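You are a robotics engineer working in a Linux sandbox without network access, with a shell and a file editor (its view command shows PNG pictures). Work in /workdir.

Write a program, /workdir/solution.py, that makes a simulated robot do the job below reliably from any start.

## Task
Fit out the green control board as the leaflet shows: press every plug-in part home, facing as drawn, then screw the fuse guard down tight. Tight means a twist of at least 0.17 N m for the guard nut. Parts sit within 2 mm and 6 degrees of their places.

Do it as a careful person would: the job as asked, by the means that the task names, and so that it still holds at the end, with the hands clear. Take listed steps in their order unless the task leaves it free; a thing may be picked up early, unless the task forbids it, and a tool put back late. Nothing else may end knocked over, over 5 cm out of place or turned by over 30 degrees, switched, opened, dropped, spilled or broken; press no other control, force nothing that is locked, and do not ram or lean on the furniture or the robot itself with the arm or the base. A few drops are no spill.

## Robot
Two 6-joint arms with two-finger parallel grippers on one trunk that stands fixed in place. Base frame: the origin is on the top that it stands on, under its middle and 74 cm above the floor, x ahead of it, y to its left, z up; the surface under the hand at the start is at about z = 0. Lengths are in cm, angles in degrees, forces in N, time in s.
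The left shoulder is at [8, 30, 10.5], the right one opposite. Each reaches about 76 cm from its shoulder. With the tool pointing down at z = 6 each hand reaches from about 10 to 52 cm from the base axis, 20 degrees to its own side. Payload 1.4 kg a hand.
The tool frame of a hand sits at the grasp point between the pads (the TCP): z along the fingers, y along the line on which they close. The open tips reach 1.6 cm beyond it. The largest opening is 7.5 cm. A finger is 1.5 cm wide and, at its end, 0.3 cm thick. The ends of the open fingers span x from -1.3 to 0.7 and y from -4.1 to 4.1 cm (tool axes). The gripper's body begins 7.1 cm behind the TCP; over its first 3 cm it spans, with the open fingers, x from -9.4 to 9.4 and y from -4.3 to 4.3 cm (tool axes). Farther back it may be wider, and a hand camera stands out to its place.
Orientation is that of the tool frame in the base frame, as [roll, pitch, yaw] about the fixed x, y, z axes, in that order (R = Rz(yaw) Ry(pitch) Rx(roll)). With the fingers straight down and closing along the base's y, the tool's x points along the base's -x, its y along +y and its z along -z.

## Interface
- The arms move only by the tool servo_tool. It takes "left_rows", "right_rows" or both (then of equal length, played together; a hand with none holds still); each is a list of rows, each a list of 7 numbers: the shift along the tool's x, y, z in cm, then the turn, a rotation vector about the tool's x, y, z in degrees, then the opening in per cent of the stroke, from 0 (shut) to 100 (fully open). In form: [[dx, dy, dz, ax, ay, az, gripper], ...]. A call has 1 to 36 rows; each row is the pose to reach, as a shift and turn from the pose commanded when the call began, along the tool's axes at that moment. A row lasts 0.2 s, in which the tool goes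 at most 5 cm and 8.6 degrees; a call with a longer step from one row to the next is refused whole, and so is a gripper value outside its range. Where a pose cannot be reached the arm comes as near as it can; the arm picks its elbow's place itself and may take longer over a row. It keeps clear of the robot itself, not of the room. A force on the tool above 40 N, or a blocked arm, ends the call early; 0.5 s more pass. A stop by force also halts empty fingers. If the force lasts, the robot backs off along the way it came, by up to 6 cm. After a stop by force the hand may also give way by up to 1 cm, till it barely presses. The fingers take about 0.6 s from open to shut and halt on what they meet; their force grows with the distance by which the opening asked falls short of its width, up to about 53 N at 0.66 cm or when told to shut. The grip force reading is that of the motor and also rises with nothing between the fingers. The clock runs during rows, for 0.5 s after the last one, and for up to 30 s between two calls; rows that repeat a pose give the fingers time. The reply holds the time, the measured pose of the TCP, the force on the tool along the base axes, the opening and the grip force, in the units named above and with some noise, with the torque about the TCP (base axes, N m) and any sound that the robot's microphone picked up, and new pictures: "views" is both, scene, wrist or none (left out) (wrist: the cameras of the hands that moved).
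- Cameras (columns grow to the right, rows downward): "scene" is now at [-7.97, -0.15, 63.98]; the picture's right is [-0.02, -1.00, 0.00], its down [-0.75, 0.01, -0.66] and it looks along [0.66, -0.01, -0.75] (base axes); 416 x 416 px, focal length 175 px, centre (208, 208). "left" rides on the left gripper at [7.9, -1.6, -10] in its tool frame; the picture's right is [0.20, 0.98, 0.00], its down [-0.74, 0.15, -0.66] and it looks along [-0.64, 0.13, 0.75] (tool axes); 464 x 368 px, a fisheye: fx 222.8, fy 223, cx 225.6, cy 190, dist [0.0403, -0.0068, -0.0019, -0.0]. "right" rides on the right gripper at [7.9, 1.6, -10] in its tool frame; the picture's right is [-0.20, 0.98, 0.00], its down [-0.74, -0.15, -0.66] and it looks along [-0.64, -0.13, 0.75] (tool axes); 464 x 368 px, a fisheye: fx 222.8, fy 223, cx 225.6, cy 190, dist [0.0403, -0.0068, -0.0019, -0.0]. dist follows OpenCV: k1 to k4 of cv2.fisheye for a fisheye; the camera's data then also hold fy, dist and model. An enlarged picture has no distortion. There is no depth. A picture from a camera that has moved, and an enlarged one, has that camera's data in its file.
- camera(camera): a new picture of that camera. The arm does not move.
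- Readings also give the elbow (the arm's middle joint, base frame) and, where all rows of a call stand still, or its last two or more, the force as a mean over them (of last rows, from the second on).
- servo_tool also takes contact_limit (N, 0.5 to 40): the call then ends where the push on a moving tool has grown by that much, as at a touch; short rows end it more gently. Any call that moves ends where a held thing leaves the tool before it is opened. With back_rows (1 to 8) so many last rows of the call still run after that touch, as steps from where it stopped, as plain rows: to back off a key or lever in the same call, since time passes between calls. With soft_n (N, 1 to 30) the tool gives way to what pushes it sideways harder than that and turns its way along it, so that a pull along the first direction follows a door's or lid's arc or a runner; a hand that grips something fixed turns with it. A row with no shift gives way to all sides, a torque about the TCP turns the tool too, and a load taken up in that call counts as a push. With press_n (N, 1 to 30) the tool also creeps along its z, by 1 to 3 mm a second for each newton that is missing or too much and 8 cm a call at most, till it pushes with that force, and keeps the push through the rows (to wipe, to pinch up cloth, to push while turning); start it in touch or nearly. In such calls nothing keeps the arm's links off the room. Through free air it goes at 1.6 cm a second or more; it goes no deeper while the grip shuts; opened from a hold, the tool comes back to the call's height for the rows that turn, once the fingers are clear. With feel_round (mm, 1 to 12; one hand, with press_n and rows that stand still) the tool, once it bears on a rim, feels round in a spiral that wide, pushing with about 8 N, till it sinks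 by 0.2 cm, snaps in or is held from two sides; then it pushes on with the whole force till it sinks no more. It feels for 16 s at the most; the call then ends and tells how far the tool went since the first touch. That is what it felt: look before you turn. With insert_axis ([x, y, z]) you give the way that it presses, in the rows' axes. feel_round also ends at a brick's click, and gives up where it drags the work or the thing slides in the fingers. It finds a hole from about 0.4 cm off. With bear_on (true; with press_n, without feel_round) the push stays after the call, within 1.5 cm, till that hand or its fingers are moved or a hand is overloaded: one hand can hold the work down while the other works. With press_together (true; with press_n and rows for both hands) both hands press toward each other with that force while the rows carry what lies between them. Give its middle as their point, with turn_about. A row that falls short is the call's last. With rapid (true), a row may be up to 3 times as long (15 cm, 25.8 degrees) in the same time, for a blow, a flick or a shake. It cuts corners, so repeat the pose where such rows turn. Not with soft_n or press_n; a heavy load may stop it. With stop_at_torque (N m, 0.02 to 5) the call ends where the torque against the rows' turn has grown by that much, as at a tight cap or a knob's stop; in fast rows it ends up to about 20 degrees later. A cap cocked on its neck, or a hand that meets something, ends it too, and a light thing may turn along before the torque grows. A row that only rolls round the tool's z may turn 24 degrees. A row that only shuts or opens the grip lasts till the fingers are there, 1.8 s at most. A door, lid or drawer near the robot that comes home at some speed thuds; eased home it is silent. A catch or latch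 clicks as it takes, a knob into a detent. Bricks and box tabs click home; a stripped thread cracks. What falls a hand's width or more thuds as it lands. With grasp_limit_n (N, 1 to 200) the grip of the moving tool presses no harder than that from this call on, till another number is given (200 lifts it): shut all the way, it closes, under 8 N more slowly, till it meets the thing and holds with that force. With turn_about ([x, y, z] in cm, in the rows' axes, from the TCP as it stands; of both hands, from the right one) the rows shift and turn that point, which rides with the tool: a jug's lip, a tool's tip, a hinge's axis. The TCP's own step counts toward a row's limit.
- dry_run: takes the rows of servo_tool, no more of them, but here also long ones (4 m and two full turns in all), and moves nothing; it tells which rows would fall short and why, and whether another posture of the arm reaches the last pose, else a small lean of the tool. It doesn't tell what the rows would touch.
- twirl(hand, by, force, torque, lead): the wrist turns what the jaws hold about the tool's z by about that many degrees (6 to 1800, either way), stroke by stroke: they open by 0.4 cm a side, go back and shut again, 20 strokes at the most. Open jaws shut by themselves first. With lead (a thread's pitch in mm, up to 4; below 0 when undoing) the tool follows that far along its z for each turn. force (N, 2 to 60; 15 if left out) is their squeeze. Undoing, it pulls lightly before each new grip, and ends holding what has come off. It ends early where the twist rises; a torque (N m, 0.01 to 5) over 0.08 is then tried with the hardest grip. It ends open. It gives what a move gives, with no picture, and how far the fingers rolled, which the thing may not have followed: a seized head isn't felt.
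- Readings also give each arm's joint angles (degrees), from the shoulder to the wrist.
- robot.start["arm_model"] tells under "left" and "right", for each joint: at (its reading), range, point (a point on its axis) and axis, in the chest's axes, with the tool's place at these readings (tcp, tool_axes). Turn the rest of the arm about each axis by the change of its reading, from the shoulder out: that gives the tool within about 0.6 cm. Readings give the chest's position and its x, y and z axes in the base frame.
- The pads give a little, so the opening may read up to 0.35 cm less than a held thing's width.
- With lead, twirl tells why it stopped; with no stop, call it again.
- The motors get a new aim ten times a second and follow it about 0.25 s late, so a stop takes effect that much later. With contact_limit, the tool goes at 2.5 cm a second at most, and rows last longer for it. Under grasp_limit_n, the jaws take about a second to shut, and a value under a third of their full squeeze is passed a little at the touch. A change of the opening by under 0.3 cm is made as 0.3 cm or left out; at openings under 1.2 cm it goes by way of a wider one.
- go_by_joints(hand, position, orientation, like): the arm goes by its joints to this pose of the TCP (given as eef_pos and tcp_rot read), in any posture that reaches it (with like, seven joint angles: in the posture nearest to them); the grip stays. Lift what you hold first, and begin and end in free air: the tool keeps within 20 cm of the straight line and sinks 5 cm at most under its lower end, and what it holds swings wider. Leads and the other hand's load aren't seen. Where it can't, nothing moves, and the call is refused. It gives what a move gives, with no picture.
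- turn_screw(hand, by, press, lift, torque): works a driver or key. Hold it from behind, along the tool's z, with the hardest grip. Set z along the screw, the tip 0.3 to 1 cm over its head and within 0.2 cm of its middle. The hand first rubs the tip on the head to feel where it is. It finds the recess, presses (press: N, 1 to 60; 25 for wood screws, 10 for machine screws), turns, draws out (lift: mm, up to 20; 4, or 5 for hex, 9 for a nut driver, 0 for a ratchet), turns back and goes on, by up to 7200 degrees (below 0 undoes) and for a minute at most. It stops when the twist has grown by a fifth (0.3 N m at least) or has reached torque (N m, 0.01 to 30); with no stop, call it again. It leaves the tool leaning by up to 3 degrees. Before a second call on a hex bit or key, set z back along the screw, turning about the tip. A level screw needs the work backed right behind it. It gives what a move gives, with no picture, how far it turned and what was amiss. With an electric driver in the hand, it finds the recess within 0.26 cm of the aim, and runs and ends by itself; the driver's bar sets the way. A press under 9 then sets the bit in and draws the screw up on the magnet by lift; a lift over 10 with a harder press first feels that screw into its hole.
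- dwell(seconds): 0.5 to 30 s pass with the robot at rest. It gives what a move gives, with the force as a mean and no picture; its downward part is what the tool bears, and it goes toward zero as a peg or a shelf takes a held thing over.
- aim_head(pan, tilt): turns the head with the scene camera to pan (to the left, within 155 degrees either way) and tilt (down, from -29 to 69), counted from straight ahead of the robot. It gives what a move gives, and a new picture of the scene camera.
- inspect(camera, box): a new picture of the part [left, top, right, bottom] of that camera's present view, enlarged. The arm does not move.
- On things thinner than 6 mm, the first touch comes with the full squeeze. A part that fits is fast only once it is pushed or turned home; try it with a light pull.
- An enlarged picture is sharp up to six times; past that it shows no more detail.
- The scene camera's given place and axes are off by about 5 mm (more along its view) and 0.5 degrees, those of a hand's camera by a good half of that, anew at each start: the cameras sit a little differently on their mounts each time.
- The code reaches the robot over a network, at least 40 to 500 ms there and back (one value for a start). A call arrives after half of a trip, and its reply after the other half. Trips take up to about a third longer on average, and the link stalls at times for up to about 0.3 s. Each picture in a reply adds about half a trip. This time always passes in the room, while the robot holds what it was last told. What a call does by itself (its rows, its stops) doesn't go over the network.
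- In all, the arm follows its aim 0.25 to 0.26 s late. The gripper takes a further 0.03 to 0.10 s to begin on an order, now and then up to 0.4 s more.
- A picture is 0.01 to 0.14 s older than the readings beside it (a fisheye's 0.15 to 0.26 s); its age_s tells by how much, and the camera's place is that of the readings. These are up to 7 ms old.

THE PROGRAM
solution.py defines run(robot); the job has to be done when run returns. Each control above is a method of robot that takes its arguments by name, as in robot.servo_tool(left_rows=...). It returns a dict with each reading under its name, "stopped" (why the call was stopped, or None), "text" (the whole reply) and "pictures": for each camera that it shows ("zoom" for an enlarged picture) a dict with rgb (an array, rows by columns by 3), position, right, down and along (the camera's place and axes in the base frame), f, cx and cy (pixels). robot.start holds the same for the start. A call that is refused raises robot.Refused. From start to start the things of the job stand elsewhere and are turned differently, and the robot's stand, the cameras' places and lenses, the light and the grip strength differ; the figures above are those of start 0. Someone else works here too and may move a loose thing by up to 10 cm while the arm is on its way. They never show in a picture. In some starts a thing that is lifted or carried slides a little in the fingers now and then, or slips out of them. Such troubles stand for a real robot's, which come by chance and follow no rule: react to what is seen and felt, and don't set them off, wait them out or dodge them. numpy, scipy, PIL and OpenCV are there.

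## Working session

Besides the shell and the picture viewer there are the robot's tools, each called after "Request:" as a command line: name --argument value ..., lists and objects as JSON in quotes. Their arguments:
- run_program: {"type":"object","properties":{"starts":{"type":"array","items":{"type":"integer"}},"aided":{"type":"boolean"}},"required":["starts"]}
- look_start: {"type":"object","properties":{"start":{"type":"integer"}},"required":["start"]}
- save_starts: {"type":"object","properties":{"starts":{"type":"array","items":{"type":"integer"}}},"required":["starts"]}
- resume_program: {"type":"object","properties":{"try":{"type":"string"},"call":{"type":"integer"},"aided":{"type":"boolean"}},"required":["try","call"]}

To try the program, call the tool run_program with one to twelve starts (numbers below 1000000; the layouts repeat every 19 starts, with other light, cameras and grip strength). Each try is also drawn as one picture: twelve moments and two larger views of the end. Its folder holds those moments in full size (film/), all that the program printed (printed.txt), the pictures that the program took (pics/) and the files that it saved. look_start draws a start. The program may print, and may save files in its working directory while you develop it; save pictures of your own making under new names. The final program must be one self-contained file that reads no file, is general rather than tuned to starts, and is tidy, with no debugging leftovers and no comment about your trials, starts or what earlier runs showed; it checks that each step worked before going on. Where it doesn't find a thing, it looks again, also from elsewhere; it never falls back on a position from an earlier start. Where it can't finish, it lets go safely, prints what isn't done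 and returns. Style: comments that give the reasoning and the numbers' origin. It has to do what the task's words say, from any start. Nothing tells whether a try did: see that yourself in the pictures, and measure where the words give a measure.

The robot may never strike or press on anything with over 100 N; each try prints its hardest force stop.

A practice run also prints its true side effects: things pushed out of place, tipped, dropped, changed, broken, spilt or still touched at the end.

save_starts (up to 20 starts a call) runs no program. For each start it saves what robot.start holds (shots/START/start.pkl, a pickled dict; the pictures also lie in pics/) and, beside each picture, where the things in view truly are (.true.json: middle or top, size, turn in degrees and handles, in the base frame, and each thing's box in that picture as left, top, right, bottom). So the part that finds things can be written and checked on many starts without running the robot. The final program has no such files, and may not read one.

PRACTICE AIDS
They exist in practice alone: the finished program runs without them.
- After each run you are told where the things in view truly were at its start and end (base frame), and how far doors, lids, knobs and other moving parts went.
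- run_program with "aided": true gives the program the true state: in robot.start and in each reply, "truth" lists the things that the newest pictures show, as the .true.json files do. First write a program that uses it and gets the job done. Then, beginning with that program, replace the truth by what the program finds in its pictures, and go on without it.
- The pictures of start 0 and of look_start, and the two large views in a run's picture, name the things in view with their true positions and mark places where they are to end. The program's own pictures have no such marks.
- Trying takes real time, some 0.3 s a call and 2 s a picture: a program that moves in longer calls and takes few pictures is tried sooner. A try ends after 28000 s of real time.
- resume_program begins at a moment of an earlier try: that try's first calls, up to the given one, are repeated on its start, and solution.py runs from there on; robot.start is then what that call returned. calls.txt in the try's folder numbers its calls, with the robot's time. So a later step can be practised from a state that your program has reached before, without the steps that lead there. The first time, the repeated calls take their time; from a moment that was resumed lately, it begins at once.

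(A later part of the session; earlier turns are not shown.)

```bash
cd /workdir; cat src/d_vision.py src/e_arms.py
```

```text
# ----------------------------------------------------------------------------------------------
# Fitting shapes to pictures
# ----------------------------------------------------------------------------------------------

class View:
    """An enlarged (pinhole) picture, the pose of its camera and the colour of the mat in it."""

    def __init__(self, picture, camera, grey):
        self.camera, self.f = camera, picture["f"]
        self.centre = np.array([picture["cx"], picture["cy"]]) - 0.5
        self.rgb = cv2.GaussianBlur(picture["rgb"].astype(np.float32), (0, 0), 0.7) / np.float32(grey)
        self.size = len(self.rgb)
        # The root evens out the contrast of edges between dark and between bright things.
        self.tone = np.sqrt(self.rgb + 0.03)

    @property
    def eye(self):
        return self.camera[:3, 3]

    def project(self, points):
        local = (points - self.eye) @ self.camera[:3, :3]
        return self.f * local[..., :2] / np.maximum(local[..., 2:], 0.5) + self.centre

    def rays(self, pixels):
        flat = (np.asarray(pixels, float) - self.centre) / self.f
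        return unit(np.concatenate([flat, np.ones_like(flat[..., :1])], -1)) @ self.camera[:3, :3].T

    def inside(self, pixels, margin=0):
        return ((pixels >= margin) & (pixels <= self.size - 1 - margin)).all(-1)

    def scale(self, point):
        """Pixels per cm at a point."""
        return self.f / max((point - self.eye) @ self.camera[:3, 2], 1.0)

    def cast(self, pixels, things):
        """For each pixel: distance, thing, face and stuff of what it shows (-1 for none)."""
        rays = self.rays(pixels)
        distance = np.full(len(rays), np.inf)
        which, face, stuff = np.full((3, len(rays)), -1)
        for i, (shape, frame) in enumerate(things):
            d, f = shape.cast(carry(inverse(frame), self.eye), rays @ frame[:3, :3])
            nearer = d < distance
            distance[nearer], which[nearer], face[nearer] = d[nearer], i, f[nearer]
            stuff[nearer] = shape.stuff[f[nearer]]
        return distance, which, face, stuff


def sample(image, pixels):
    """The image at these points, between its pixels."""
    pixels = pixels.astype(np.float32)
    flat = pixels.reshape(len(pixels), -1, 2)
    out = cv2.remap(image, flat[..., 0], flat[..., 1], cv2.INTER_LINEAR, borderMode=cv2.BORDER_REPLICATE)
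    return out.reshape(pixels.shape[:-1] + image.shape[2:])


class Outline:
    """Points on those edges of a shape that a view shows, with the stuff to either side."""

    def __init__(self, view, shape, frame, others=(), spacing=7.0):
        self.view = view
        eye = carry(inverse(frame), view.eye)
        front = shape.planes[:, :3] @ eye + shape.planes[:, 3] > 0
        edges = shape.edges[front[shape.edges[:, 2:]].any(1)]
        normals = shape.planes[edges[:, 2:], :3]
        rim = ~front[edges[:, 2:]].all(1)
        # The facets of a cylinder meet at a small angle and show only as its outline.
        keep = rim | ((normals[:, 0] * normals[:, 1]).sum(1) < 0.8)
        edges, normals, rim = edges[keep], normals[keep], rim[keep]
        ends = view.project(carry(frame, shape.corners[edges[:, :2]]))
        count = np.minimum(norm(ends[:, 1] - ends[:, 0]) / spacing + 0.6, 150).astype(int)
        which = np.repeat(np.arange(len(edges)), count)
        along = (np.arange(len(which)) - np.repeat(np.cumsum(count) - count, count) + 0.5) / count[which]
        edges, normals, rim = edges[which], normals[which], rim[which]
        start, run = shape.corners[edges[:, 0]], shape.corners[edges[:, 1]] - shape.corners[edges[:, 0]]
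        points, radius = start + along[:, None] * run, shape.radius[edges[:, 2]]
        pixels = view.project(carry(frame, points))
        keep = view.inside(pixels, 4) & (np.minimum(along, 1 - along) * norm(run) >= radius)
        keep &= (carry(frame, points) - view.eye) @ view.camera[:3, 2] > 2
        edges, normals, rim, points, radius, pixels, run, along = (
            a[keep] for a in (edges, normals, rim, points, radius, pixels, run, along))
        tangent = unit(view.project(carry(frame, points + 0.01 * unit(run))) - pixels)
        across = tangent[:, ::-1] * [1, -1]
        # What lies a little to each side tells whether the edge shows, and between which stuffs.
        sides = np.concatenate([pixels - 1.3 * across, pixels + 1.3 * across])
        distance, thing, face, stuff = (a.reshape(2, -1) for a in view.cast(sides, [(shape, frame), *others]))
        own = (thing == 0) & ((face == edges[:, 2]) | (face == edges[:, 3]))
        own |= (thing == 0) & (np.abs(distance - norm(points - eye)) < 0.12)
        hidden = (distance < norm(points - eye) - 0.4) & ~own
        alike = (thing == 0).all(0) & (stuff[0] == stuff[1])
        flush = alike & ((shape.planes[face[0], :3] * shape.planes[face[1], :3]).sum(1) > 0.8)
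        keep = own.any(0) & ~hidden.any(0) & ~flush & ~PATCHY[shape.stuff[edges[:, 2]]]
        # A rounded edge shows inside the sharp one: where the ray grazes it, or halfway round.
        outward = normals.sum(1)
        graze = unit(np.cross(run, points - eye))
        graze *= np.sign((graze * outward).sum(1))[:, None]
        self.inset = (radius[:, None] * (np.where(rim[:, None], graze, unit(outward)) - outward))[keep]
        self.points, self.across = points[keep] + self.inset, across[keep]
        self.stuff = np.where(PATCHY[stuff], -1, stuff)[:, keep]
        self.edges, self.along, self.run = edges[keep], along[keep], unit(run[keep])
        self.weight = np.where(stuff[0] == stuff[1], np.where(radius > 0, 0.25, 0.4), 1.0)[keep]
        self.weight[(PATCHY[stuff] & (stuff >= 0)).any(0)[keep]] *= 0.3

    def seek(self, frame, reach):
        """Search across each edge, this many pixels to either side, for the likeliest step in colour."""
        view = self.view
        pixels = view.project(carry(frame, self.points))
        steps = np.arange(-int(reach) - 4, int(reach) + 5)
        line = pixels[:, None] + steps[:, None] * self.across[:, None]
        aside = 1.5 * self.across[:, None, ::-1] * [1, -1]
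        tone = (sample(view.tone, line - aside) + sample(view.tone, line) + sample(view.tone, line + aside)) / 3
        step = norm(tone[:, 2:] - tone[:, :-2])
        left, step, right = step[:, 2:-4], step[:, 3:-3], step[:, 4:-2]
        tints = tint(np.maximum(tone ** 2 - 0.03, 0))
        fit = 0
        for side, (near, far) in enumerate([(slice(1, -7), slice(7, -1)), (slice(7, -1), slice(1, -7))]):
            known = self.stuff[side] >= 0
            like = np.maximum(likeness(tints, self.stuff[side][:, None]), -3)
            # Where nothing is known behind an outline, the stuff should at least end there.
            ends = (self.stuff[1 - side] < 0)[:, None] * -0.4 * (like[:, far] + 3)
            fit = fit + known[:, None] * (like[:, near] + ends)
        steps = steps[4:-4]
        score = np.log(np.minimum(step, 0.25) + 0.01) + fit - 1.5 * (steps / reach) ** 2
        score[(step < left) | (step < right) | (step < 0.014) | ~view.inside(line[:, 4:-4], 2)] = -np.inf
        best = np.arange(len(score)), score.argmax(1)
        bend = left[best] - 2 * step[best] + right[best]
        offset = steps[best[1]] + np.clip(0.5 * (left[best] - right[best]) / np.minimum(bend, -1e-6), -0.5, 0.5)
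        self.found = pixels + offset[:, None] * self.across
        self.trust = np.isfinite(score[best]) * np.minimum(step[best] / 0.05, 1) * np.exp(0.6 * fit[best])

    def misses(self, frame):
        return ((self.found - self.view.project(carry(frame, self.points))) * self.across).sum(1)

    def borne(self, frame):
        """From 0 to 1: how well the picture bears each point out."""
        return np.minimum(2 * self.trust, 1) * np.exp(-(self.misses(frame) / 2.0) ** 2)

    def slopes(self, frame, pivot):
        """How each point moves across its edge for a shift (cm) and a turn (degrees) about the pivot."""
        view, points = self.view, carry(frame, self.points)
        local = (points - view.eye) @ view.camera[:3, :3]
        deep = -(self.across * local[:, :2]).sum(1) / local[:, 2]
        pull = np.column_stack([self.across, deep]) * (view.f / local[:, 2:]) @ view.camera[:3, :3].T
        return np.hstack([pull, np.radians(np.cross(points - pivot, pull))])


class Fit:
    """The pose of a shape that best explains the edges in some views.

    The guess also acts as a prior, with these spreads (cm, degrees) along the given axes.
    support is the share of the shape's edges that the views bear out.
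    """

    def __init__(self, views, shape, guess, others=(), reaches=(14, 8, 4, 2.5), spread=(1, 1, 1, 15, 15, 15),
                 axes=None, pivot=None, spacing=7.0, prior=None):
        frame, prior = guess, guess if prior is None else prior
        pivot = shape.middle if pivot is None else pivot
        whiten = np.kron(np.eye(2), (np.eye(3) if axes is None else axes).T) / np.array(spread, float)[:, None]
        normal = whiten.T @ whiten
        self.shape, self.support, self.count, self.outlines = shape, 0.0, 0, []
        for reach in reaches:
            outlines = [o for o in (Outline(v, shape, frame, others, spacing) for v in views) if len(o.points)]
            if not outlines:
                break
            for outline in outlines:
                outline.seek(frame, reach)
            weight = np.concatenate([o.weight for o in outlines])
            trust = np.concatenate([o.trust for o in outlines])
            for width in (0.6 * reach, 0.4 * reach, 0.28 * reach):
                point = carry(frame, pivot)
                miss = np.concatenate([o.misses(frame) for o in outlines])
                slopes = np.vstack([o.slopes(frame, point) for o in outlines])
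                # Neighbours on an edge err alike, so each counts as if it were good to 1.5 pixels only.
                w = weight * trust / (1 + (miss / width) ** 2) ** 2 / max(1.5, 0.4 * width) ** 2
                drift = np.r_[point - carry(prior, pivot), spin_of(frame[:3, :3] @ prior[:3, :3].T)]
                normal = slopes.T * w @ slopes + whiten.T @ whiten
                step = np.linalg.solve(normal, slopes.T @ (w * miss) - whiten.T @ whiten @ drift)
                frame = shift(*step[:3]) @ turned_about(frame, spin(step[3:]), point)
            borne = weight * np.concatenate([o.borne(frame) for o in outlines])
            self.support, self.count, self.outlines = borne.sum() / weight.sum(), borne.sum(), outlines
        self.frame, self.covariance = frame, np.linalg.inv(normal)


def grid(count, step):
    """A square of points about 0, as rows by columns by (x, y)."""
    line = (np.arange(count) - (count - 1) / 2) * step
    return np.stack(np.meshgrid(line, line), -1)


def edge_field(image, contrast):
    """Each edge as (cos, sin) of twice its direction, so that crossing edges cancel."""
    gx, gy = (cv2.Sobel(image, cv2.CV_32F, *d, scale=1 / 8) for d in ((1, 0), (0, 1)))
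    strength = (gx * gx + gy * gy).sum(-1, keepdims=True)
    return np.stack([(gx * gx - gy * gy).sum(-1), 2 * (gx * gy).sum(-1)], -1) / (strength + contrast ** 2)


class Gallery:
    """Coarse pictures of a shape from all round, to find its pose where nothing is known of it."""

    CELL, FINE, SIDES, ROLLS = 0.2, 3, 200, 24

    def __init__(self, shape):
        self.shape, self.stuffs = shape, np.unique(shape.stuff)
        self.cells = int(2 * shape.reach / self.CELL) + 1
        k = np.arange(self.SIDES) + 0.5
        height, around = 1 - 2 * k / self.SIDES, k * np.pi * (3 - np.sqrt(5))
        flat = np.sqrt(1 - height ** 2)
        self.cameras = [swing(Z, d) for d in np.c_[flat * np.cos(around), flat * np.sin(around), height]]
        size = self.cells * self.FINE
        rays = unit(np.dstack([grid(size, self.CELL / self.FINE), np.full((size, size), 18.0)]).reshape(-1, 3))
        pictures = []
        for camera in self.cameras:
            face = shape.cast(shape.middle - 18.0 * camera[:, 2], rays @ camera.T)[1].reshape(size, size)
            cover = ((shape.stuff[face][..., None] == self.stuffs) & (face >= 0)[..., None]).astype(np.float32)
            sharp = cover[..., ~PATCHY[self.stuffs]]
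            shading = (0.15 * shape.planes[face, :3] * sharp.sum(-1, keepdims=True)).astype(np.float32)
            edges = edge_field(cv2.GaussianBlur(np.dstack([sharp, shading]), (0, 0), 0.8), 0.12)
            pictures.append(self.shrunk(np.dstack([cover, edges])).ravel())
        self.pictures = np.array(pictures)

    def shrunk(self, image):
        size = len(image) // self.FINE
        return image.reshape(size, self.FINE, size, self.FINE, -1).mean((1, 3))

    def guesses(self, view, place, span, hiding=(), count=12):
        """The best few distinct poses, with the shape's middle within span of a place."""
        camera = swing(view.camera[:3, 2], place - view.eye) @ view.camera[:3, :3]
        stride, steps = 1, int(span / self.CELL)
        if steps > 5:
            stride, steps = 2, steps // 2
        size = (self.cells + 2 * steps * stride) * self.FINE
        pitch, wide = self.CELL / self.FINE, int(size * 1.42) // 2 * 2
        pixels = view.project(place + grid(wide, pitch) @ camera[:, :2].T)
        blur = max(0.4 * pitch * view.scale(place), 0.1)
        rgb = sample(cv2.GaussianBlur(view.rgb, (0, 0), blur), pixels)
        clear = view.inside(pixels, 2)
        if hiding:
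            few = pixels[::2, ::2].reshape(-1, 2)
            hidden = (view.cast(few, hiding)[0] < norm(place - view.eye)).reshape(wide // 2, -1)
            clear &= cv2.dilate(np.kron(hidden, np.ones((2, 2))), np.ones((5, 5))) == 0
        edges = edge_field(np.sqrt(rgb + 0.03), 0.025)
        field = np.dstack([*evidence(rgb)[self.stuffs], EDGE_WORTH * edges]) * clear[..., None]
        field = [np.ascontiguousarray(f, np.float32) for f in np.moveaxis(field, -1, 0)]
        found = []
        for roll in np.arange(self.ROLLS) * 360 / self.ROLLS:
            points = grid(size, 1) @ spin(roll * Z)[:2, :2].T + (wide - 1) / 2
            turned = self.shrunk(np.dstack([sample(f, points) for f in field]))
            turned[..., -2:] = turned[..., -2:] @ spin(2 * roll * Z)[:2, :2]
            windows = sliding_window_view(turned, (self.cells, self.cells), (0, 1))[::stride, ::stride]
            scores = self.pictures @ np.moveaxis(windows, 2, -1).reshape(-1, self.pictures.shape[1]).T
            offsets = grid(2 * steps + 1, stride * self.CELL).reshape(-1, 2)[scores.argmax(1)]
            found += [(score, side, roll, offset) for side, (score, offset) in enumerate(zip(scores.max(1), offsets))]
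        frames = []
        for _, side, roll, offset in sorted(found, key=lambda f: -f[0])[:40 * count]:
            rolled = camera @ spin(roll * Z)
            frame = pose(rolled @ self.cameras[side].T, place + rolled[:, :2] @ offset) @ shift(*-self.shape.middle)
            if all(self.shape.differ(frame, other) > 24 for other in frames):
                frames.append(frame)
                if len(frames) == count:
                    break
        return frames


EDGE_WORTH = 3.0


def merit(views, shape, frame, others=()):
    """How much speaks for a pose: the area that has its colours and the edges that show, less the rest."""
    total, middle = 0.0, carry(frame, shape.middle)
    for view in views:
        axes = swing(view.camera[:3, 2], middle - view.eye) @ view.camera[:3, :2]
        pixels = view.project(middle + grid(int(shape.reach / 0.04), 0.08).reshape(-1, 2) @ axes.T)
        pixels = pixels[view.inside(pixels, 2)]
        _, thing, _, stuff = view.cast(pixels, [(shape, frame), *others])
        if (thing == 0).any():
            own = evidence(sample(view.rgb, pixels[thing == 0]))
            total += 0.08 ** 2 * own[stuff[thing == 0], np.arange(own.shape[1])].sum()
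        outline = Outline(view, shape, frame, others, 0.08 * view.scale(middle))
        if len(outline.points):
            outline.seek(frame, 3)
            total += 0.08 * 0.3 * (outline.weight * (outline.borne(frame) - 0.3)).sum()
    return total
# ----------------------------------------------------------------------------------------------
# The arms' geometry, from robot.start["arm_model"]. Joint angles here count from a straight arm
# that points up; the readings' third joint, which is fixed, is left out.
# ----------------------------------------------------------------------------------------------

BASES = {"left": np.array([6.0, 30.0, 10.5]), "right": np.array([6.0, -30.0, 10.5])}
SHOULDER, UPPER_ARM, FOREARM, WRIST = 2.0, 26.4, 25.22, 7.43
TOOL = np.array([4.4, 0.0, 16.59])
LIMITS = np.array([[-125, -88, -11.7, -74.3, -88, -118], [125, 118, 161.3, 101.7, 88, 118]])
AXES = [Z, Y, Y, Y, -X, Z]
LINKS = [(0, 0, 0), (SHOULDER, 0, 0), (0, 0, UPPER_ARM), (0, 0, FOREARM), (0, 0, WRIST), (0, 0, 0)]


def links(hand, joints):
    """The poses of the six links and of the tool, for one set of joint angles or many."""
    joints = np.radians(joints)
    frame, frames = pose(None, BASES[hand]), []
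    for i, (axis, link) in enumerate(zip(AXES, LINKS)):
        across = np.cross(np.eye(3), axis)
        step = np.zeros(joints.shape[:-1] + (4, 4)) + pose(None, link)
        a = joints[..., i, None, None]
        step[..., :3, :3] += np.sin(a) * across + (1 - np.cos(a)) * (across @ across)
        frame = frame @ step
        frames.append(frame)
    return frames + [frame @ pose(None, TOOL)]


def tool_at(hand, joints):
    return links(hand, joints)[-1]


def joints_for(hand, tool):
    """The joint angles for one pose of the tool or many, with the elbow up; nan beyond reach."""
    x, z = tool[..., :3, 0], tool[..., :3, 2]
    wrist = tool[..., :3, 3] - tool[..., :3, :3] @ TOOL - BASES[hand]
    pan = np.arctan2(wrist[..., 1], wrist[..., 0])
    ahead = np.stack([np.cos(pan), np.sin(pan), 0 * pan], -1)
    side = np.cross(Z, ahead)
    swerve = (z * side).sum(-1)
    along = unit(z - swerve[..., None] * side)
    end = wrist - WRIST * along
    out, up = (end * ahead).sum(-1) - SHOULDER, end[..., 2]
    bend = (out ** 2 + up ** 2 - UPPER_ARM ** 2 - FOREARM ** 2) / (2 * UPPER_ARM * FOREARM)
    elbow = np.arccos(np.where(np.abs(bend) < 1, bend, np.nan))
    lift = np.arctan2(out, up) - np.arctan2(FOREARM * np.sin(elbow), UPPER_ARM + FOREARM * np.cos(elbow))
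    nod = (np.arctan2((along * ahead).sum(-1), along[..., 2]) - lift - elbow + np.pi) % (2 * np.pi) - np.pi
    level = np.cross(side, along)
    roll = np.arctan2((x * np.cross(z, level)).sum(-1), (x * level).sum(-1))
    return np.degrees(np.stack([pan, lift, elbow, nod, np.arcsin(np.clip(swerve, -1, 1)), roll], -1))


def leeway(joints):
    """How many degrees the joint that is nearest to a limit has left."""
    return np.nan_to_num(np.minimum(joints - LIMITS[0], LIMITS[1] - joints).min(-1), nan=-99.0)


def camera_pose(picture):
    u, _, v = np.linalg.svd(np.array([picture["right"], picture["down"], picture["along"]], float).T)
    return pose(u @ v, picture["position"])


def read_pose(reading, hand):
    rotation = Rotation.from_euler("xyz", reading[hand + "_tcp_rot"], degrees=True).as_matrix()
    return pose(rotation, reading[hand + "_eef_pos"])
```

```bash
cd /workdir; for f in eng models0 adjust rig0 t8 t9 t10; do echo "#### $f"; cat dev/$f.py; done; cat solution.py
```

```text
#### eng
import glob,os,sys,pickle,json,time
os.environ['OMP_NUM_THREADS']='1'; os.environ['OPENBLAS_NUM_THREADS']='1'
for _f in sorted(glob.glob('/workdir/src/*.py')): exec(compile(open(_f).read(),_f,'exec'),globals())
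sys.path.insert(0,'/workdir')
from mont import mont
np.set_printoptions(precision=3,suppress=True,linewidth=170)
def campose(p):
    u,_,v=np.linalg.svd(np.array([p['right'],p['down'],p['along']],float).T); return pose(u@v,p['position'])
def toolpose(r,h): return pose(Rotation.from_euler('xyz',r[h+'_tcp_rot'],degrees=True).as_matrix(),r[h+'_eef_pos'])
def draw(view,shape,frame,others=(),fit=None,s=1,gamma=0.75):
    im=np.clip(view.rgb*0.5,0,1)**gamma*255; im=cv2.resize(im[:,:,::-1].astype('uint8'),None,fx=s,fy=s,interpolation=cv2.INTER_CUBIC)
    if shape is None: return im
    o=Outline(view,shape,frame,others,5)
    if len(o.points):
        o.seek(frame,3); m=o.misses(frame)
        for u,t,e in zip(view.project(carry(frame,o.points)),o.trust,m):
            c=(0,255,0) if t>.3 and abs(e)<1.2 else (0,255,255) if t>.3 else (0,0,255)
            cv2.circle(im,tuple((((u+.5)*s-.5)*16).astype(int)),14,c,-1,cv2.LINE_AA,4)
    return im
def devgrey(rgb):
    a=rgb.reshape(-1,3).astype(float); v=a.mean(1); s=(a.max(1)-a.min(1))/(a.max(1)+1)
    m=(v>75)&(v<190)&(s<0.22)
    return np.median(a[m],0)
def watchdog(seconds):
    import threading,faulthandler
    def bite():
        time.sleep(seconds); faulthandler.dump_traceback(file=open('watchdog.txt','w')); os._exit(3)
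    threading.Thread(target=bite,daemon=True).start()
#### models0
from eng import *
PB=dict(pw=22,ph=16.4,pz=1.44,lw=26,lh=17.2,lz=.6,sz=2.4,fy=5,f0=-5.4,f1=-1.8,f2=1.8,f3=5.4,fw=1.4,fh=3.3,mw=2.62,mh=2.82,my=5,
 dy=-0.2,d0=-8.8,d1=-4.6,d2=-.4,dw=2.2,dh=2.6,r0=4.0,r1=8.8,ry=-.2,rw=3.0,cy=-5.4,cx=-6.6,cw=4.8,ch=2.2,ax=.8,aw=3.4,ah=2.2,gx=7.6,gw=2.8,gh=1.6,
 sx=8.72,sy=5,sd=.6,st=6.0,sm=5.0,k0=-2.2,k1=4.4,k2=-4.0,k3=-6.6,k4=-4.6,k5=-6.2,kd=.54,kz=2.14)
def board(p):
    g=lambda k:p[k]; z=(p['pz'],p['sz'])
    S=[box('steel',(p['lw'],p['lh']),(0,p['lz']),radius=.1),box('pcb',(p['pw'],p['ph']),(p['pz']-.16,p['pz']))]
    for k,c in zip(('f0','f1','f2','f3'),('yellow','green','orange','blue')):
        S+=[box('black',(p['fw'],p['fh']),z,(p[k],p['fy'])),box(c,(p['mw'],p['mh']),(p['pz'],p['pz']+.01),(p[k],p['my']))]
    S+=[box('black',(p['dw'],p['dh']),z,(p[k],p['dy'])) for k in('d0','d1','d2')]
    S+=[box('black',(p['rw'],p['rw']),z,(p[k],p['ry'])) for k in('r0','r1')]
    S+=[box('black',(p[w],p[h]),z,(p[x],p['cy'])) for x,w,h in(('cx','cw','ch'),('ax','aw','ah'),('gx','gw','gh'))]
    for s in(-1,1): S+=[rod('steel',p['sd'],(p['sm'],p['st']),(s*p['sx'],p['sy']),12)]
    return Shape(S)
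PF=dict(x0=.6,x1=-.35,zt=1.6,t0=.3,xa=.65,xb=-1.9,zm=-.9,t1=.6,g1=.08,xc=.7,xd=-5.5,zb=-6.5,t2=2.2,g2=.3)
def fingers(p,w):
    S=[]
    for s in(-1,1):
        ring=lambda xa,xb,z,g,t:[(x,s*(w/2+y),z) for x in(xa,xb) for y in(g,t)]
        a=ring(p['x0'],p['x1'],p['zt'],0,p['t0']); b=ring(p['xa'],p['xb'],p['zm'],p['g1'],p['t1']); c=ring(p['xc'],p['xd'],p['zb'],p['g2'],p['t2'])
        S+=[Solid(a+b,'black'),Solid(b+c,'black')]
    return Shape(S)
def fuse(p,c='yellow'):
    return Shape([box(c,(p['w'],p['l']),(0,p['h']),radius=.12)]+[box('steel',(.08,p['bw']),(-p['bl'],0),(0,s*p['by'])) for s in(-1,1)],[spin(180*Z)])
def driver(p):
    return Shape([box('black',(p['hw'],p['hl']),(0,p['hz'])),box('purple',(p['w'],p['l']),(p['hz'],p['pz'])),box('purple',(p['sw'],p['sl']),(p['pz'],p['sz']),(0,p['sy'])),
      box('white',(p['ww'],p['wl']),(p['pz'],p['wz']),(0,p['wy']),.05)]+[box('pins',(.08,p['bw']),(-p['bl'],0),(s*p['bx'],0)) for s in(-1,1)])
def relay(p):
    h=p['h']; z=(-p['bl'],0)
    return Shape([box('black',(p['w'],p['w']),(0,h),radius=.12),box('white',(p['sw'],p['sl']),(h,h+.01),(0,p['sy'])),box('print',(2.0,1.4),(h,h+.01),(0,.25)),
      box('brass',(p['bw'],.08),z,(0,p['b0'])),box('brass',(.08,p['bw']),z,(0,p['b1']))]+[box('brass',(.08,p['bw']),z,(s*p['bx'],p['b2'])) for s in(-1,1)])
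def cpu(p):
    z=p['pz']
    return Shape([box('black',(p['hw'],p['hl']),(0,p['hz'])),box('blue',(p['w'],p['l']),(p['hz'],z),(p['px'],0)),box('steel',(p['sw'],p['sl']),(z,p['sz']),(p['sx'],0),.04),
      box('black',(p['cw'],p['cw']),(z,p['cz']),(p['cx'],0)),box('steel',(p['uw'],p['ul']),(z,p['uz']),(p['ux'],0),.1)]+[box('pins',(p['bw'],.08),(-p['bl'],0),(0,s*p['by'])) for s in(-1,1)])
def radio(p):
    return Shape([box('white',(p['w'],p['l']),(0,p['h']),radius=.14),rod('black',p['ad'],(p['h'],p['az']),(p['ax'],p['ay']),12),
      box('pins',(p['bw'],.08),(-p['bl'],0),(0,p['by'])),box('pins',(.55,.08),(-p['bl'],0),(p['cx'],p['cy']))])
def plug(p):
    h=p['h']; z=(-p['bl'],0); R=p['R']; r=p['r']
    ring=lambda a:[((R+r*np.cos(b))*np.cos(a),r*np.sin(b),p['lz']+(R+r*np.cos(b))*np.sin(a)) for b in np.arange(6)*np.pi/3]
    A=np.radians([0,45,90,135,180])
    return Shape([box('red',(p['w'],p['l']),(0,h),radius=.14),box('steel',(.08,p['bw']),z,(p['b0'],0)),box('steel',(p['bw'],.08),z,(p['b1'],0))]+[Solid(ring(a)+ring(b),'red') for a,b in zip(A,A[1:])])
def nut(p): return Shape([rod('brass',p['d'],(0,p['h']),sides=20),rod('hole',p['b'],(-.01,p['h']+.01),sides=12)],'round')
def standoff(p): return Shape([rod('white',p['d'],(0,p['h']),sides=16),rod('hole',p['b'],(-.01,p['h']+.01),sides=12)],'round')
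PP=dict(fuse=dict(w=.9,l=2.9,h=2.05,bw=.8,bl=.85,by=.82),
 driver=dict(hw=1.75,hl=2.2,hz=.45,w=2,l=2.6,pz=.61,sw=1.5,sl=1.6,sz=1.85,sy=.2,ww=1.3,wl=.4,wz=.85,wy=-.95,bw=2.0,bl=.85,bx=.76),
 relay=dict(w=2.8,h=2.45,sw=2.5,sl=.42,sy=-1.1,bw=.7,bl=.85,b0=.85,b1=-.8,bx=.85,b2=0),
 cpu=dict(hw=4.3,hl=1.85,hz=.65,w=5.5,l=2.2,pz=.81,px=0,sw=2,sl=1.6,sz=1.2,sx=1.1,cw=.7,cz=.92,cx=-.7,uw=1.1,ul=1,uz=1.35,ux=-2.4,bw=4,bl=.85,by=.76),
 radio=dict(w=3.4,l=2.2,h=1.5,ad=.45,az=2.95,ax=1.3,ay=.6,bw=2,bl=.85,by=.5,cx=-.8,cy=-.6),
 plug=dict(w=2.6,l=1.4,h=1.75,R=.72,r=.2,lz=1.73,bw=.65,bl=.85,b0=-.6,b1=.55),
 nut=dict(d=2.3,h=1.5,b=.7),standoff=dict(d=1.3,h=3.4,b=.66))
if os.path.exists('/workdir/tmp/PP.pkl'):
    for k,v in pickle.load(open('/workdir/tmp/PP.pkl','rb')).items(): PP[k].update(v)
FN=dict(fuse=fuse,driver=driver,relay=relay,cpu=cpu,radio=radio,plug=plug,nut=nut,standoff=standoff)
NAMES={'driver module':'driver','cube relay':'relay','processor module':'cpu','radio module':'radio','arming plug':'plug','guard nut':'nut','white standoff':'standoff'}
import functools
@functools.lru_cache(None)
def fn_of(name):
    if 'fuse' in name: c=name.split()[0]; return 'fuse',(lambda p:fuse(p,c))
    return NAMES[name],FN[NAMES[name]]
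@functools.lru_cache(None)
def shape_of(name):
    k,f=fn_of(name); return f(PP[k])
#### adjust
from eng import *
def adjust(fn,P,keys,groups,reaches=(12,8,5,3,3),sig=0.15,P0=None,fixed_pose=False,spacing=7,posesig=(1,1,1,5,5,5),verbose=True):
    """groups: list of dict(views, frame, others, [fn])"""
    P=dict(P); P0=dict(P0 or P); nk=len(keys)
    for reach in reaches:
        obs=[]
        for g in groups:
            S=g.get('fn',fn)(P); oth=g['others']
            os_=[o for o in (Outline(v,S,g['frame'],oth,spacing) for v in g['views']) if len(o.points)]
            for o in os_: o.seek(g['frame'],reach)
            obs.append(os_)
        for width in(.6*reach,.4*reach,.3*reach):
            cache={}
            def corners(f):
                if f not in cache:
                    c0=f(P).corners; cache[f]=(c0,np.array([(f({**P,k:P[k]+1e-3}).corners-c0)/1e-3 for k in keys]))
                return cache[f]
            sg=np.array([sig.get(k,sig['*']) if isinstance(sig,dict) else sig for k in keys])
            H=np.diag(1/sg**2); b=np.array([P0[k]-P[k] for k in keys])/sg**2; back=[]; tot=0; wt=0
            for g,os_ in zip(groups,obs):
                if not os_: back.append(None); continue
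                c0,dc=corners(g.get('fn',fn)); T=g['frame']; piv=carry(T,np.vstack([o.points for o in os_]).mean(0)); J=[];m=[];w=[]
                for o in os_:
                    a=o.along[:,None]; o.points=c0[o.edges[:,0]]*(1-a)+c0[o.edges[:,1]]*a+o.inset
                    s=o.slopes(T,piv); d=dc[:,o.edges[:,0]]*(1-a)+dc[:,o.edges[:,1]]*a
                    J.append(np.hstack([s,np.einsum('knd,nd->nk',d,s[:,:3]@T[:3,:3])])); e=o.misses(T); m.append(e); w.append(o.weight*o.trust/(1+(e/width)**2)**2)
                    tot+=(o.weight*np.minimum(2*o.trust,1)*np.exp(-(e/2)**2)).sum(); wt+=o.weight.sum()
                J=np.vstack(J); m=np.concatenate(m); w=np.concatenate(w)/4
                A=J.T*w@J; r=J.T@(w*m); App=A[:6,:6]+np.diag(1/np.array(posesig,float)**2)*(1e10 if fixed_pose else 1); Ai=np.linalg.inv(App)
                H+=A[6:,6:]-A[6:,:6]@Ai@A[:6,6:]; b+=r[6:]-A[6:,:6]@Ai@r[:6]; back.append((Ai,A[:6,6:],r[:6],piv))
            d=np.linalg.solve(H,b)
            for k,x in zip(keys,d): P[k]+=x
            for g,bk in zip(groups,back):
                if bk is None: continue
                s=bk[0]@(bk[2]-bk[1]@d); g['frame']=shift(*s[:3])@turned_about(g['frame'],spin(s[3:]),bk[3])
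        if verbose: print('reach',reach,'support %.3f'%(tot/wt))
    sd=np.sqrt(np.diag(np.linalg.inv(H)))
    if verbose: print(' '.join('%s=%.3f(%d)'%(k,P[k],s*1000) for k,s in zip(keys,sd)))
    return P
#### rig0
from eng import *
import warnings
class Arm:
    def __init__(s,rig,name):
        s.rig,s.name=rig,name; s.grip=100; s.aim=None
        s.lag=np.array([-np.array([.42,1.1,1.0,1.4,1.05,1.0]),[.42,1.0,1.0,1.4,1.05,1.0]])
        s.mount=inverse(read_pose(rig.last,name))@camera_pose(rig.last['pictures'][name])
    @property
    def q(s): return joints_for(s.name,read_pose(s.rig.last,s.name))
    def sync(s,q):
        T=tool_at(s.name,q)
        with warnings.catch_warnings():
            warnings.simplefilter('ignore'); e=Rotation.from_matrix(T[:3,:3]).as_euler('xyz',degrees=True)
        s.rig.call('go_by_joints',hand=s.name,position=T[:3,3].tolist(),orientation=e.tolist()); s.aim=np.array(q,float)
    def play(s,path,**k):
        back=inverse(tool_at(s.name,s.aim)); rows=[[*D[:3,3].tolist(),*spin_of(D).tolist(),s.grip] for D in back@tool_at(s.name,np.array(path))]
        s.aim=np.array(path[-1]); return s.rig.call('servo_tool',**{s.name+'_rows':rows},**k)
    def glide(s,q,pace=2.4,rest=1):
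        for n in range(1,36):
            t=np.linspace(0,1,n+1); t=.5*t+.5*(.5-.5*np.cos(np.pi*t)); P=s.aim+t[:,None]*(q-s.aim); T=tool_at(s.name,P)
            g=np.array([gap(a,b) for a,b in zip(T,T[1:])])/[4.9,8.4]
            if g.max()<pace: break
        return s.play(list(P[1:])+[q]*rest,**({'rapid':True} if g.max()>1 else {}))
    def toward(s,goal,rest=1):
        q=s.q; miss=goal-q; way=np.sign(miss); lag=np.where(way>0,s.lag[1],s.lag[0])
        leaning=way*(s.aim-q)>.6*way*lag
        new=np.where(leaning&(np.abs(miss)<2),s.aim+miss,goal+lag*.85)
        new=np.where(np.abs(miss)<[.04,.05,.05,.08,.08,.2],q+.6*(s.aim-q),new)
        return s.glide(new,rest=rest)
class Rig:
    def __init__(s,robot):
        s.robot=robot; s.last=robot.start; s.arms={h:Arm(s,h) for h in('left','right')}; s.n=0
    def call(s,name,**k):
        r=getattr(s.robot,name)(**k)
        if 'left_eef_pos' in r: s.last=r
        return r
    def snap(s,cam,box=None,**extra):
        r=s.robot.camera(camera=cam) if box is None else s.robot.inspect(camera=cam,box=[float(b) for b in box])
        p=dict(r['pictures'][cam if box is None else 'zoom']); p.update(cam=cam,box=box,**extra)
        p['read']={k:v for k,v in s.last.items() if k not in('pictures','text')}
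        s.n+=1; pickle.dump(p,open(f'p{s.n:03d}.pkl','wb')); return p
    def boxat(s,h,P,half):
        from base import fish,clipbox
        pc=carry(inverse(read_pose(s.last,h)@s.arms[h].mount),P); u=fish(pc); w=max(222.8*np.arctan(half/norm(pc)),39)
        return clipbox([u[0]-w,u[1]-w,u[0]+w,u[1]+w])
def startno(): return int(os.getcwd().split('start')[-1].split('_')[0])
#### t8
from models0 import *
B=board(PB); T0=pose(spin(-92*Z),[31.3,-3.8,0])
def coarse(view,shape,frame,others=(),span=70,rolls=(-6,-3,0,3,6),scales=(1,)):
    k=8; n=view.size//k
    small=cv2.resize(view.rgb,(n,n),interpolation=cv2.INTER_AREA); t=tint(small)
    L=np.array([np.maximum(likeness(t,i),-3) for i in range(len(STUFFS))]); L=L-np.log(np.exp(L).mean(0))
    g=(np.stack(np.meshgrid(np.arange(-6,n+6,1.5),np.arange(-6,n+6,1.5)),-1).reshape(-1,2)+.5)*k-.5
    d,w,f,st=view.cast(g,[(shape,frame)]); m=w==0; g=g[m]; st=st[m]; P=view.eye+view.rays(g)*d[m,None]
    if len(others):
        gg=(np.stack(np.meshgrid(np.arange(n),np.arange(n)),-1).reshape(-1,2)+.5)*k-.5
        L[:,(view.cast(gg,others)[1]>=0).reshape(n,n)]=0
    L=np.pad(L,((0,0),(40,40),(40,40))); r=int(span/k); sh=np.stack(np.meshgrid(np.arange(-r,r+1),np.arange(-r,r+1)),-1).reshape(-1,2)
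    c=P.mean(0); ax=unit(c-view.eye); best=(-1e9,)
    for ro in rolls:
        for sc in scales:
            D=shift(*(ax*(sc-1)*norm(c-view.eye)))@turned_about(np.eye(4),spin(ax*ro),c)
            u=np.clip(np.round((view.project(carry(D,P))+.5)/k-.5).astype(int)+40,r,n+79-r)
            s=L[st[:,None],u[:,1,None]+sh[:,1],u[:,0,None]+sh[:,0]].sum(0)
            if s.max()>best[0]: best=(s.max(),D,sh[s.argmax()])
    _,D,s=best; R=swing(ax,view.rays(view.project(c)+s*k))
    return turned_about(D@frame,R,view.eye)
out=[];ims=[]
for k in(0,19,38,57):
  st=pickle.load(open(f'/workdir/runs/009_start{k}/start.pkl','rb'))
  for f in sorted(glob.glob(f'/workdir/runs/009_start{k}/p*.pkl')):
    p=pickle.load(open(f,'rb')); h=p['cam']; C=inverse(read_pose(st,h))@campose(st['pictures'][h])
    v=View(p,campose(p),devgrey(st['pictures'][h]['rgb'])); oth=[(fingers(PF,7.5),v.camera@inverse(C))]
    T=coarse(v,B,T0,oth,span=int(v.f*.12),scales=(.95,1,1.05))
    F=Fit([v],B,T,oth,reaches=(20,12,7,4,3),spacing=8,spread=(2,2,2,8,8,8),pivot=carry(inverse(T),v.eye+v.rays([232,232])*22))
    out.append(dict(k=k,h=h,tag=p['tag'],file=f,read=read_pose(p['read'],h),aim=p['aim'],mount=C,cam=inverse(F.frame)@v.camera,support=F.support,count=F.count,cov=F.covariance,repcam=v.camera))
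pickle.dump(out,open('/workdir/tmp/cal.pkl','wb'))
s=np.array([o['support'] for o in out]); print(len(s),np.percentile(s,[0,2,5,10,50,90]))
#### t9
from eng import *
from scipy.optimize import least_squares
D=[o for o in pickle.load(open('/workdir/tmp/cal.pkl','rb')) if o['support']>.55 and o['count']>120]
MASS=[0,0,1.2,0.9,.4,.4,.7]
def torque(h,q):
    L=links(h,q); P=[(L[1][:3,3]+L[2][:3,3])/2,(L[2][:3,3]+L[3][:3,3])/2,L[3][:3,3],L[4][:3,3],carry(L[6],[-3.5,0,-9])]; M=[1.4,1.0,.4,.4,.7]; first=[1,2,3,4,5]
    return np.array([sum(m*9.81/100*np.cross(p-L[j][:3,3],-Z)@(L[j][:3,:3]@AXES[j]) for p,m,f in zip(P,M,first) if f>=j) for j in range(6)])
for o in D: o['q']=joints_for(o['h'],o['read']); o['tau']=torque(o['h'],o['q']); o['lag']=o['aim']-o['q']
print('tau sd',np.std([o['tau'] for o in D],0),'mean',np.mean([o['tau'] for o in D],0))
def solve(k,terms,show=False):
    E=[o for o in D if o['k']==k]; hs=sorted({o['h'] for o in E}); n=6*len(terms)+6
    def feat(o,t):
        return {'off':np.ones(6),'tau':o['tau'],'sg':np.tanh(o['tau']/.1),'lag':np.clip(o['lag']/[.4,1,1,1.2,.8,.8],-1,1),'q':o['q']/100,'sin':np.sin(np.radians(o['q'])),'cos':np.cos(np.radians(o['q']))}[t]
    def res(x,raw=False):
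        Bd=pose(spin(x[2]*Z-92*Z),[31.3+x[0],-3.8+x[1],0]); R=[]
        for o in E:
            p=x[3+n*hs.index(o['h']):][:n]; dq=sum(p[6+6*i:12+6*i]*feat(o,t) for i,t in enumerate(terms)) if terms else 0
            C=tool_at(o['h'],o['q']+dq)@o['mount']@pose(spin(p[3:6]),p[:3]); S=Bd@o['cam']; pt=[0,0,16]
            R.append(np.r_[carry(C,pt)-carry(S,pt),spin_of(C[:3,:3]@S[:3,:3].T)])
        R=np.array(R)
        if raw: return R
        pr=np.concatenate([np.r_[x[3+n*i:][:6]/[.3,.3,.3,.4,.4,.4],x[9+n*i:][:n-6]/2] for i in range(len(hs))])
        return np.r_[(R/[.07,.07,.07,.25,.25,.25]).ravel(),pr]
    r=least_squares(res,np.zeros(3+n*len(hs)),loss='soft_l1',max_nfev=12); R=res(r.x,True)
    print(k,terms,'rms',np.sqrt((R**2).mean(0)).round(2),'board',r.x[:3].round(2))
    if show:
        for i,h in enumerate(hs):
            p=r.x[3+n*i:][:n]; print('  ',h,'cam',p[:6].round(2),*[(t,p[6+6*j:12+6*j].round(2).tolist()) for j,t in enumerate(terms)])
for t in([],['off'],['off','tau']): solve(38,t)
for k in (38,57): solve(k,['off','tau','lag','sg'],True)
solve(57,['off','tau','q'],True)
#### t10
from models0 import *
from scipy.optimize import least_squares
D=[o for o in pickle.load(open('/workdir/tmp/cal.pkl','rb')) if o['support']>.55 and o['count']>120]
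BL=np.array([.19,.09,.04,.06,.1,.1])
for o in D: o['q']=joints_for(o['h'],o['read']); o['q']=o['q']-BL*np.clip((o['aim']-o['q'])/[.4,1,1,1.2,.8,.8],-1,1)
CAL={}
for k in(0,19,38,57):
    E=[o for o in D if o['k']==k]; hs=sorted({o['h'] for o in E}); n=12
    def res(x,raw=False):
        Bd=pose(spin(x[2]*Z-92*Z),[31.3+x[0],-3.8+x[1],0]); R=[]
        for o in E:
            p=x[3+n*hs.index(o['h']):][:n]
            C=tool_at(o['h'],o['q']+p[6:])@o['mount']@pose(spin(p[3:6]),p[:3]); S=Bd@o['cam']; pt=[0,0,16]
            R.append(np.r_[carry(C,pt)-carry(S,pt),spin_of(C[:3,:3]@S[:3,:3].T)])
        R=np.array(R)
        if raw: return R
        return np.r_[(R/[.07,.07,.07,.2,.2,.2]).ravel(),*[x[3+n*i:][:12]/[.3,.3,.3,.3,.3,.3,2,2,2,2,2,2] for i in range(len(hs))]]
    r=least_squares(res,np.zeros(3+n*len(hs)),loss='soft_l1',max_nfev=15); print(k,len(E),np.sqrt((res(r.x,True)**2).mean(0)),r.x[:3])
    for i,h in enumerate(hs):
        p=r.x[3+n*i:][:n]; m=[o for o in E if o['h']==h][0]['mount']; CAL[k,h]=(m,m@pose(spin(p[3:6]),p[:3]),p[6:]); print('  ',h,p.round(2),CAL[k,h][1][:3,3])
pickle.dump(CAL,open('/workdir/tmp/CAL.pkl','wb'))
ims=[];G=[]
st=pickle.load(open('/workdir/runs/009_start57/start.pkl','rb'))
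for f in sorted(glob.glob('/workdir/runs/007_start57/p*.pkl')):
    p=pickle.load(open(f,'rb')); h=p['cam']
    if p['box'] is None or h=='scene': continue
    v=View(p,CAL[57,h][1],devgrey(st['pictures'][h]['rgb'])); w=p['read'][h+'_gripper_width']
    ims.append(draw(v,fingers(PF,w),np.eye(4),gamma=.5)); G.append((v,w))
st=pickle.load(open('/workdir/runs/009_start0/start.pkl','rb')); n=len(ims); H=[]
for f in sorted(glob.glob('/workdir/runs/007_start0/p*.pkl')):
    p=pickle.load(open(f,'rb')); h=p['cam']
    if p['box'] is None or h!='right': continue
    T={a:tool_at(a,joints_for(a,read_pose(p['read'],a))+CAL[0,a][2]) for a in('left','right')}
    v=View(p,T['right']@CAL[0,h][1],devgrey(st['pictures'][h]['rgb'])); w=p['read']['left_gripper_width']
    ims.append(draw(v,fingers(PF,w),T['left'],gamma=.5)); H.append((v,w,T))
pickle.dump((G,H),open('/workdir/tmp/fing.pkl','wb')); print(n,len(ims))
mont(ims[:n][:8]+ims[n:][:10],'/workdir/tmp/a.png',6,.68)
import sys; sys.path.insert(0,'/workdir/dev')
from rig0 import *
from base import look_pose
def run(robot):
    watchdog(400)
    R=Rig(robot); k=startno(); rng=np.random.default_rng(k); L=open('log.txt','w')
    pickle.dump(dict(robot.start),open('start.pkl','wb'))
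    def sweep(tag,ys,xs):
        for y in ys:
            cam=R.call('aim_head',pan=float(np.degrees(np.arctan2(y,45))*.7),tilt=55)['pictures']['scene']; C=camera_pose(cam)
            for x in xs:
                pc=carry(inverse(C),[x,y,1]); u=cam['f']*pc[:2]/pc[2]+[cam['cx'],cam['cy']]; w=cam['f']*17/pc[2]
                u=np.clip(u,w,416-w); R.snap('scene',[u[0]-w,u[1]-w,u[0]+w,u[1]+w],tag=tag)
    if k!=76:
        for h,a in R.arms.items():
            s=1 if h=='left' else -1; q=a.q; a.sync(np.array([q[0],0,75,90,0,0.])); a.glide(np.array([100*s,0,75,90,0,0.]))
        sweep('out',[-52,-26,0,26,52],[17,47])
        for h,a in R.arms.items():
            s=1 if h=='left' else -1; a.glide(np.array([0,0,75,90,0,0.])); a.glide(np.array([-15*s,35,45,95,0,0.]))
        sweep('in',[-50,50],[17])
        for h,a in R.arms.items():
            s=1 if h=='left' else -1; a.glide(np.array([15*s,-15,90,75,0,0.]))
    else:
        for h,a in R.arms.items():
            s=1 if h=='left' else -1; a.sync(np.array([15*s,-15,90,75,0,0.]))
        a=R.arms['right']
        for eye,tg in(([42,-12,16],[61,-13,5]),([46,-4,25],[66,0,19]),([42,-4,16],[61,3,5])):
            best=None
            for up in np.arange(0,360,15):
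                u=spin(unit(np.array(tg)-eye)*up)@Z; T=look_pose('right',np.array(eye,float),tg,u); q=joints_for('right',T)
                if leeway(q)>3 and T[2,3]>9 and (best is None or T[0,3]<best[0]): best=(T[0,3],q)
            if best is None: continue
            a.glide(best[1],rest=3); R.snap('right',R.boxat('right',np.array(tg),7),tag='leaf'); R.snap('right',R.boxat('right',np.array(tg),4),tag='leaf')
        a.glide(np.array([-15,-15,90,75,0,0.]))
    if k in(1,2,3,4):
        BAND=np.array([.45,1.3,1.1,1.4,1.0,1.0])
        for h,a in R.arms.items():
            s=1 if h=='left' else -1
            for i in range(3):
                G=pose(spin(Z*(rng.uniform(-70,70)-30*s))@np.diag([-1.,1,-1]),[rng.uniform(22,34),s*rng.uniform(8,20),11]); g=joints_for(h,G)
                if not leeway(g)>3: continue
                g2=joints_for(h,shift(0,0,-1.5)@G); d=np.sign(g2-g+1e-6); trim=d*BAND*.9; e=[]
                n=(2,3,4,2)[k-1]; back=(2.6,2.6,2.6,3.2)[k-1]
                a.glide(g+trim-d*BAND*back,rest=0)
                for j in range(5):
                    A=g+trim-d*BAND*back; t=np.sin(np.arange(1,n+1)/n*np.pi/2)
                    a.play([A]*2+[A+(g+trim-A)*x for x in t]+[g+trim]); miss=g-a.q; e.append(gap(tool_at(h,a.q),G)); print('  ',miss,file=L)
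                    trim=trim+miss*(1 if j==0 else .7)
                T0=tool_at(h,a.q); a0=a.aim.copy(); dev=[]
                for z in(.5,1,1.5):
                    dq=joints_for(h,shift(0,0,-z)@G)-g; a.play([(a.aim+a0+dq)/2,a0+dq]); dev.append((tool_at(h,a.q)[:3,3]-T0[:3,3]).round(2).tolist())
                print('ilc',h,np.round(np.array(e).T,2).tolist(),dev,file=L,flush=True)
            a.glide(np.array([15*s,-15,90,75,0,0.]))
```

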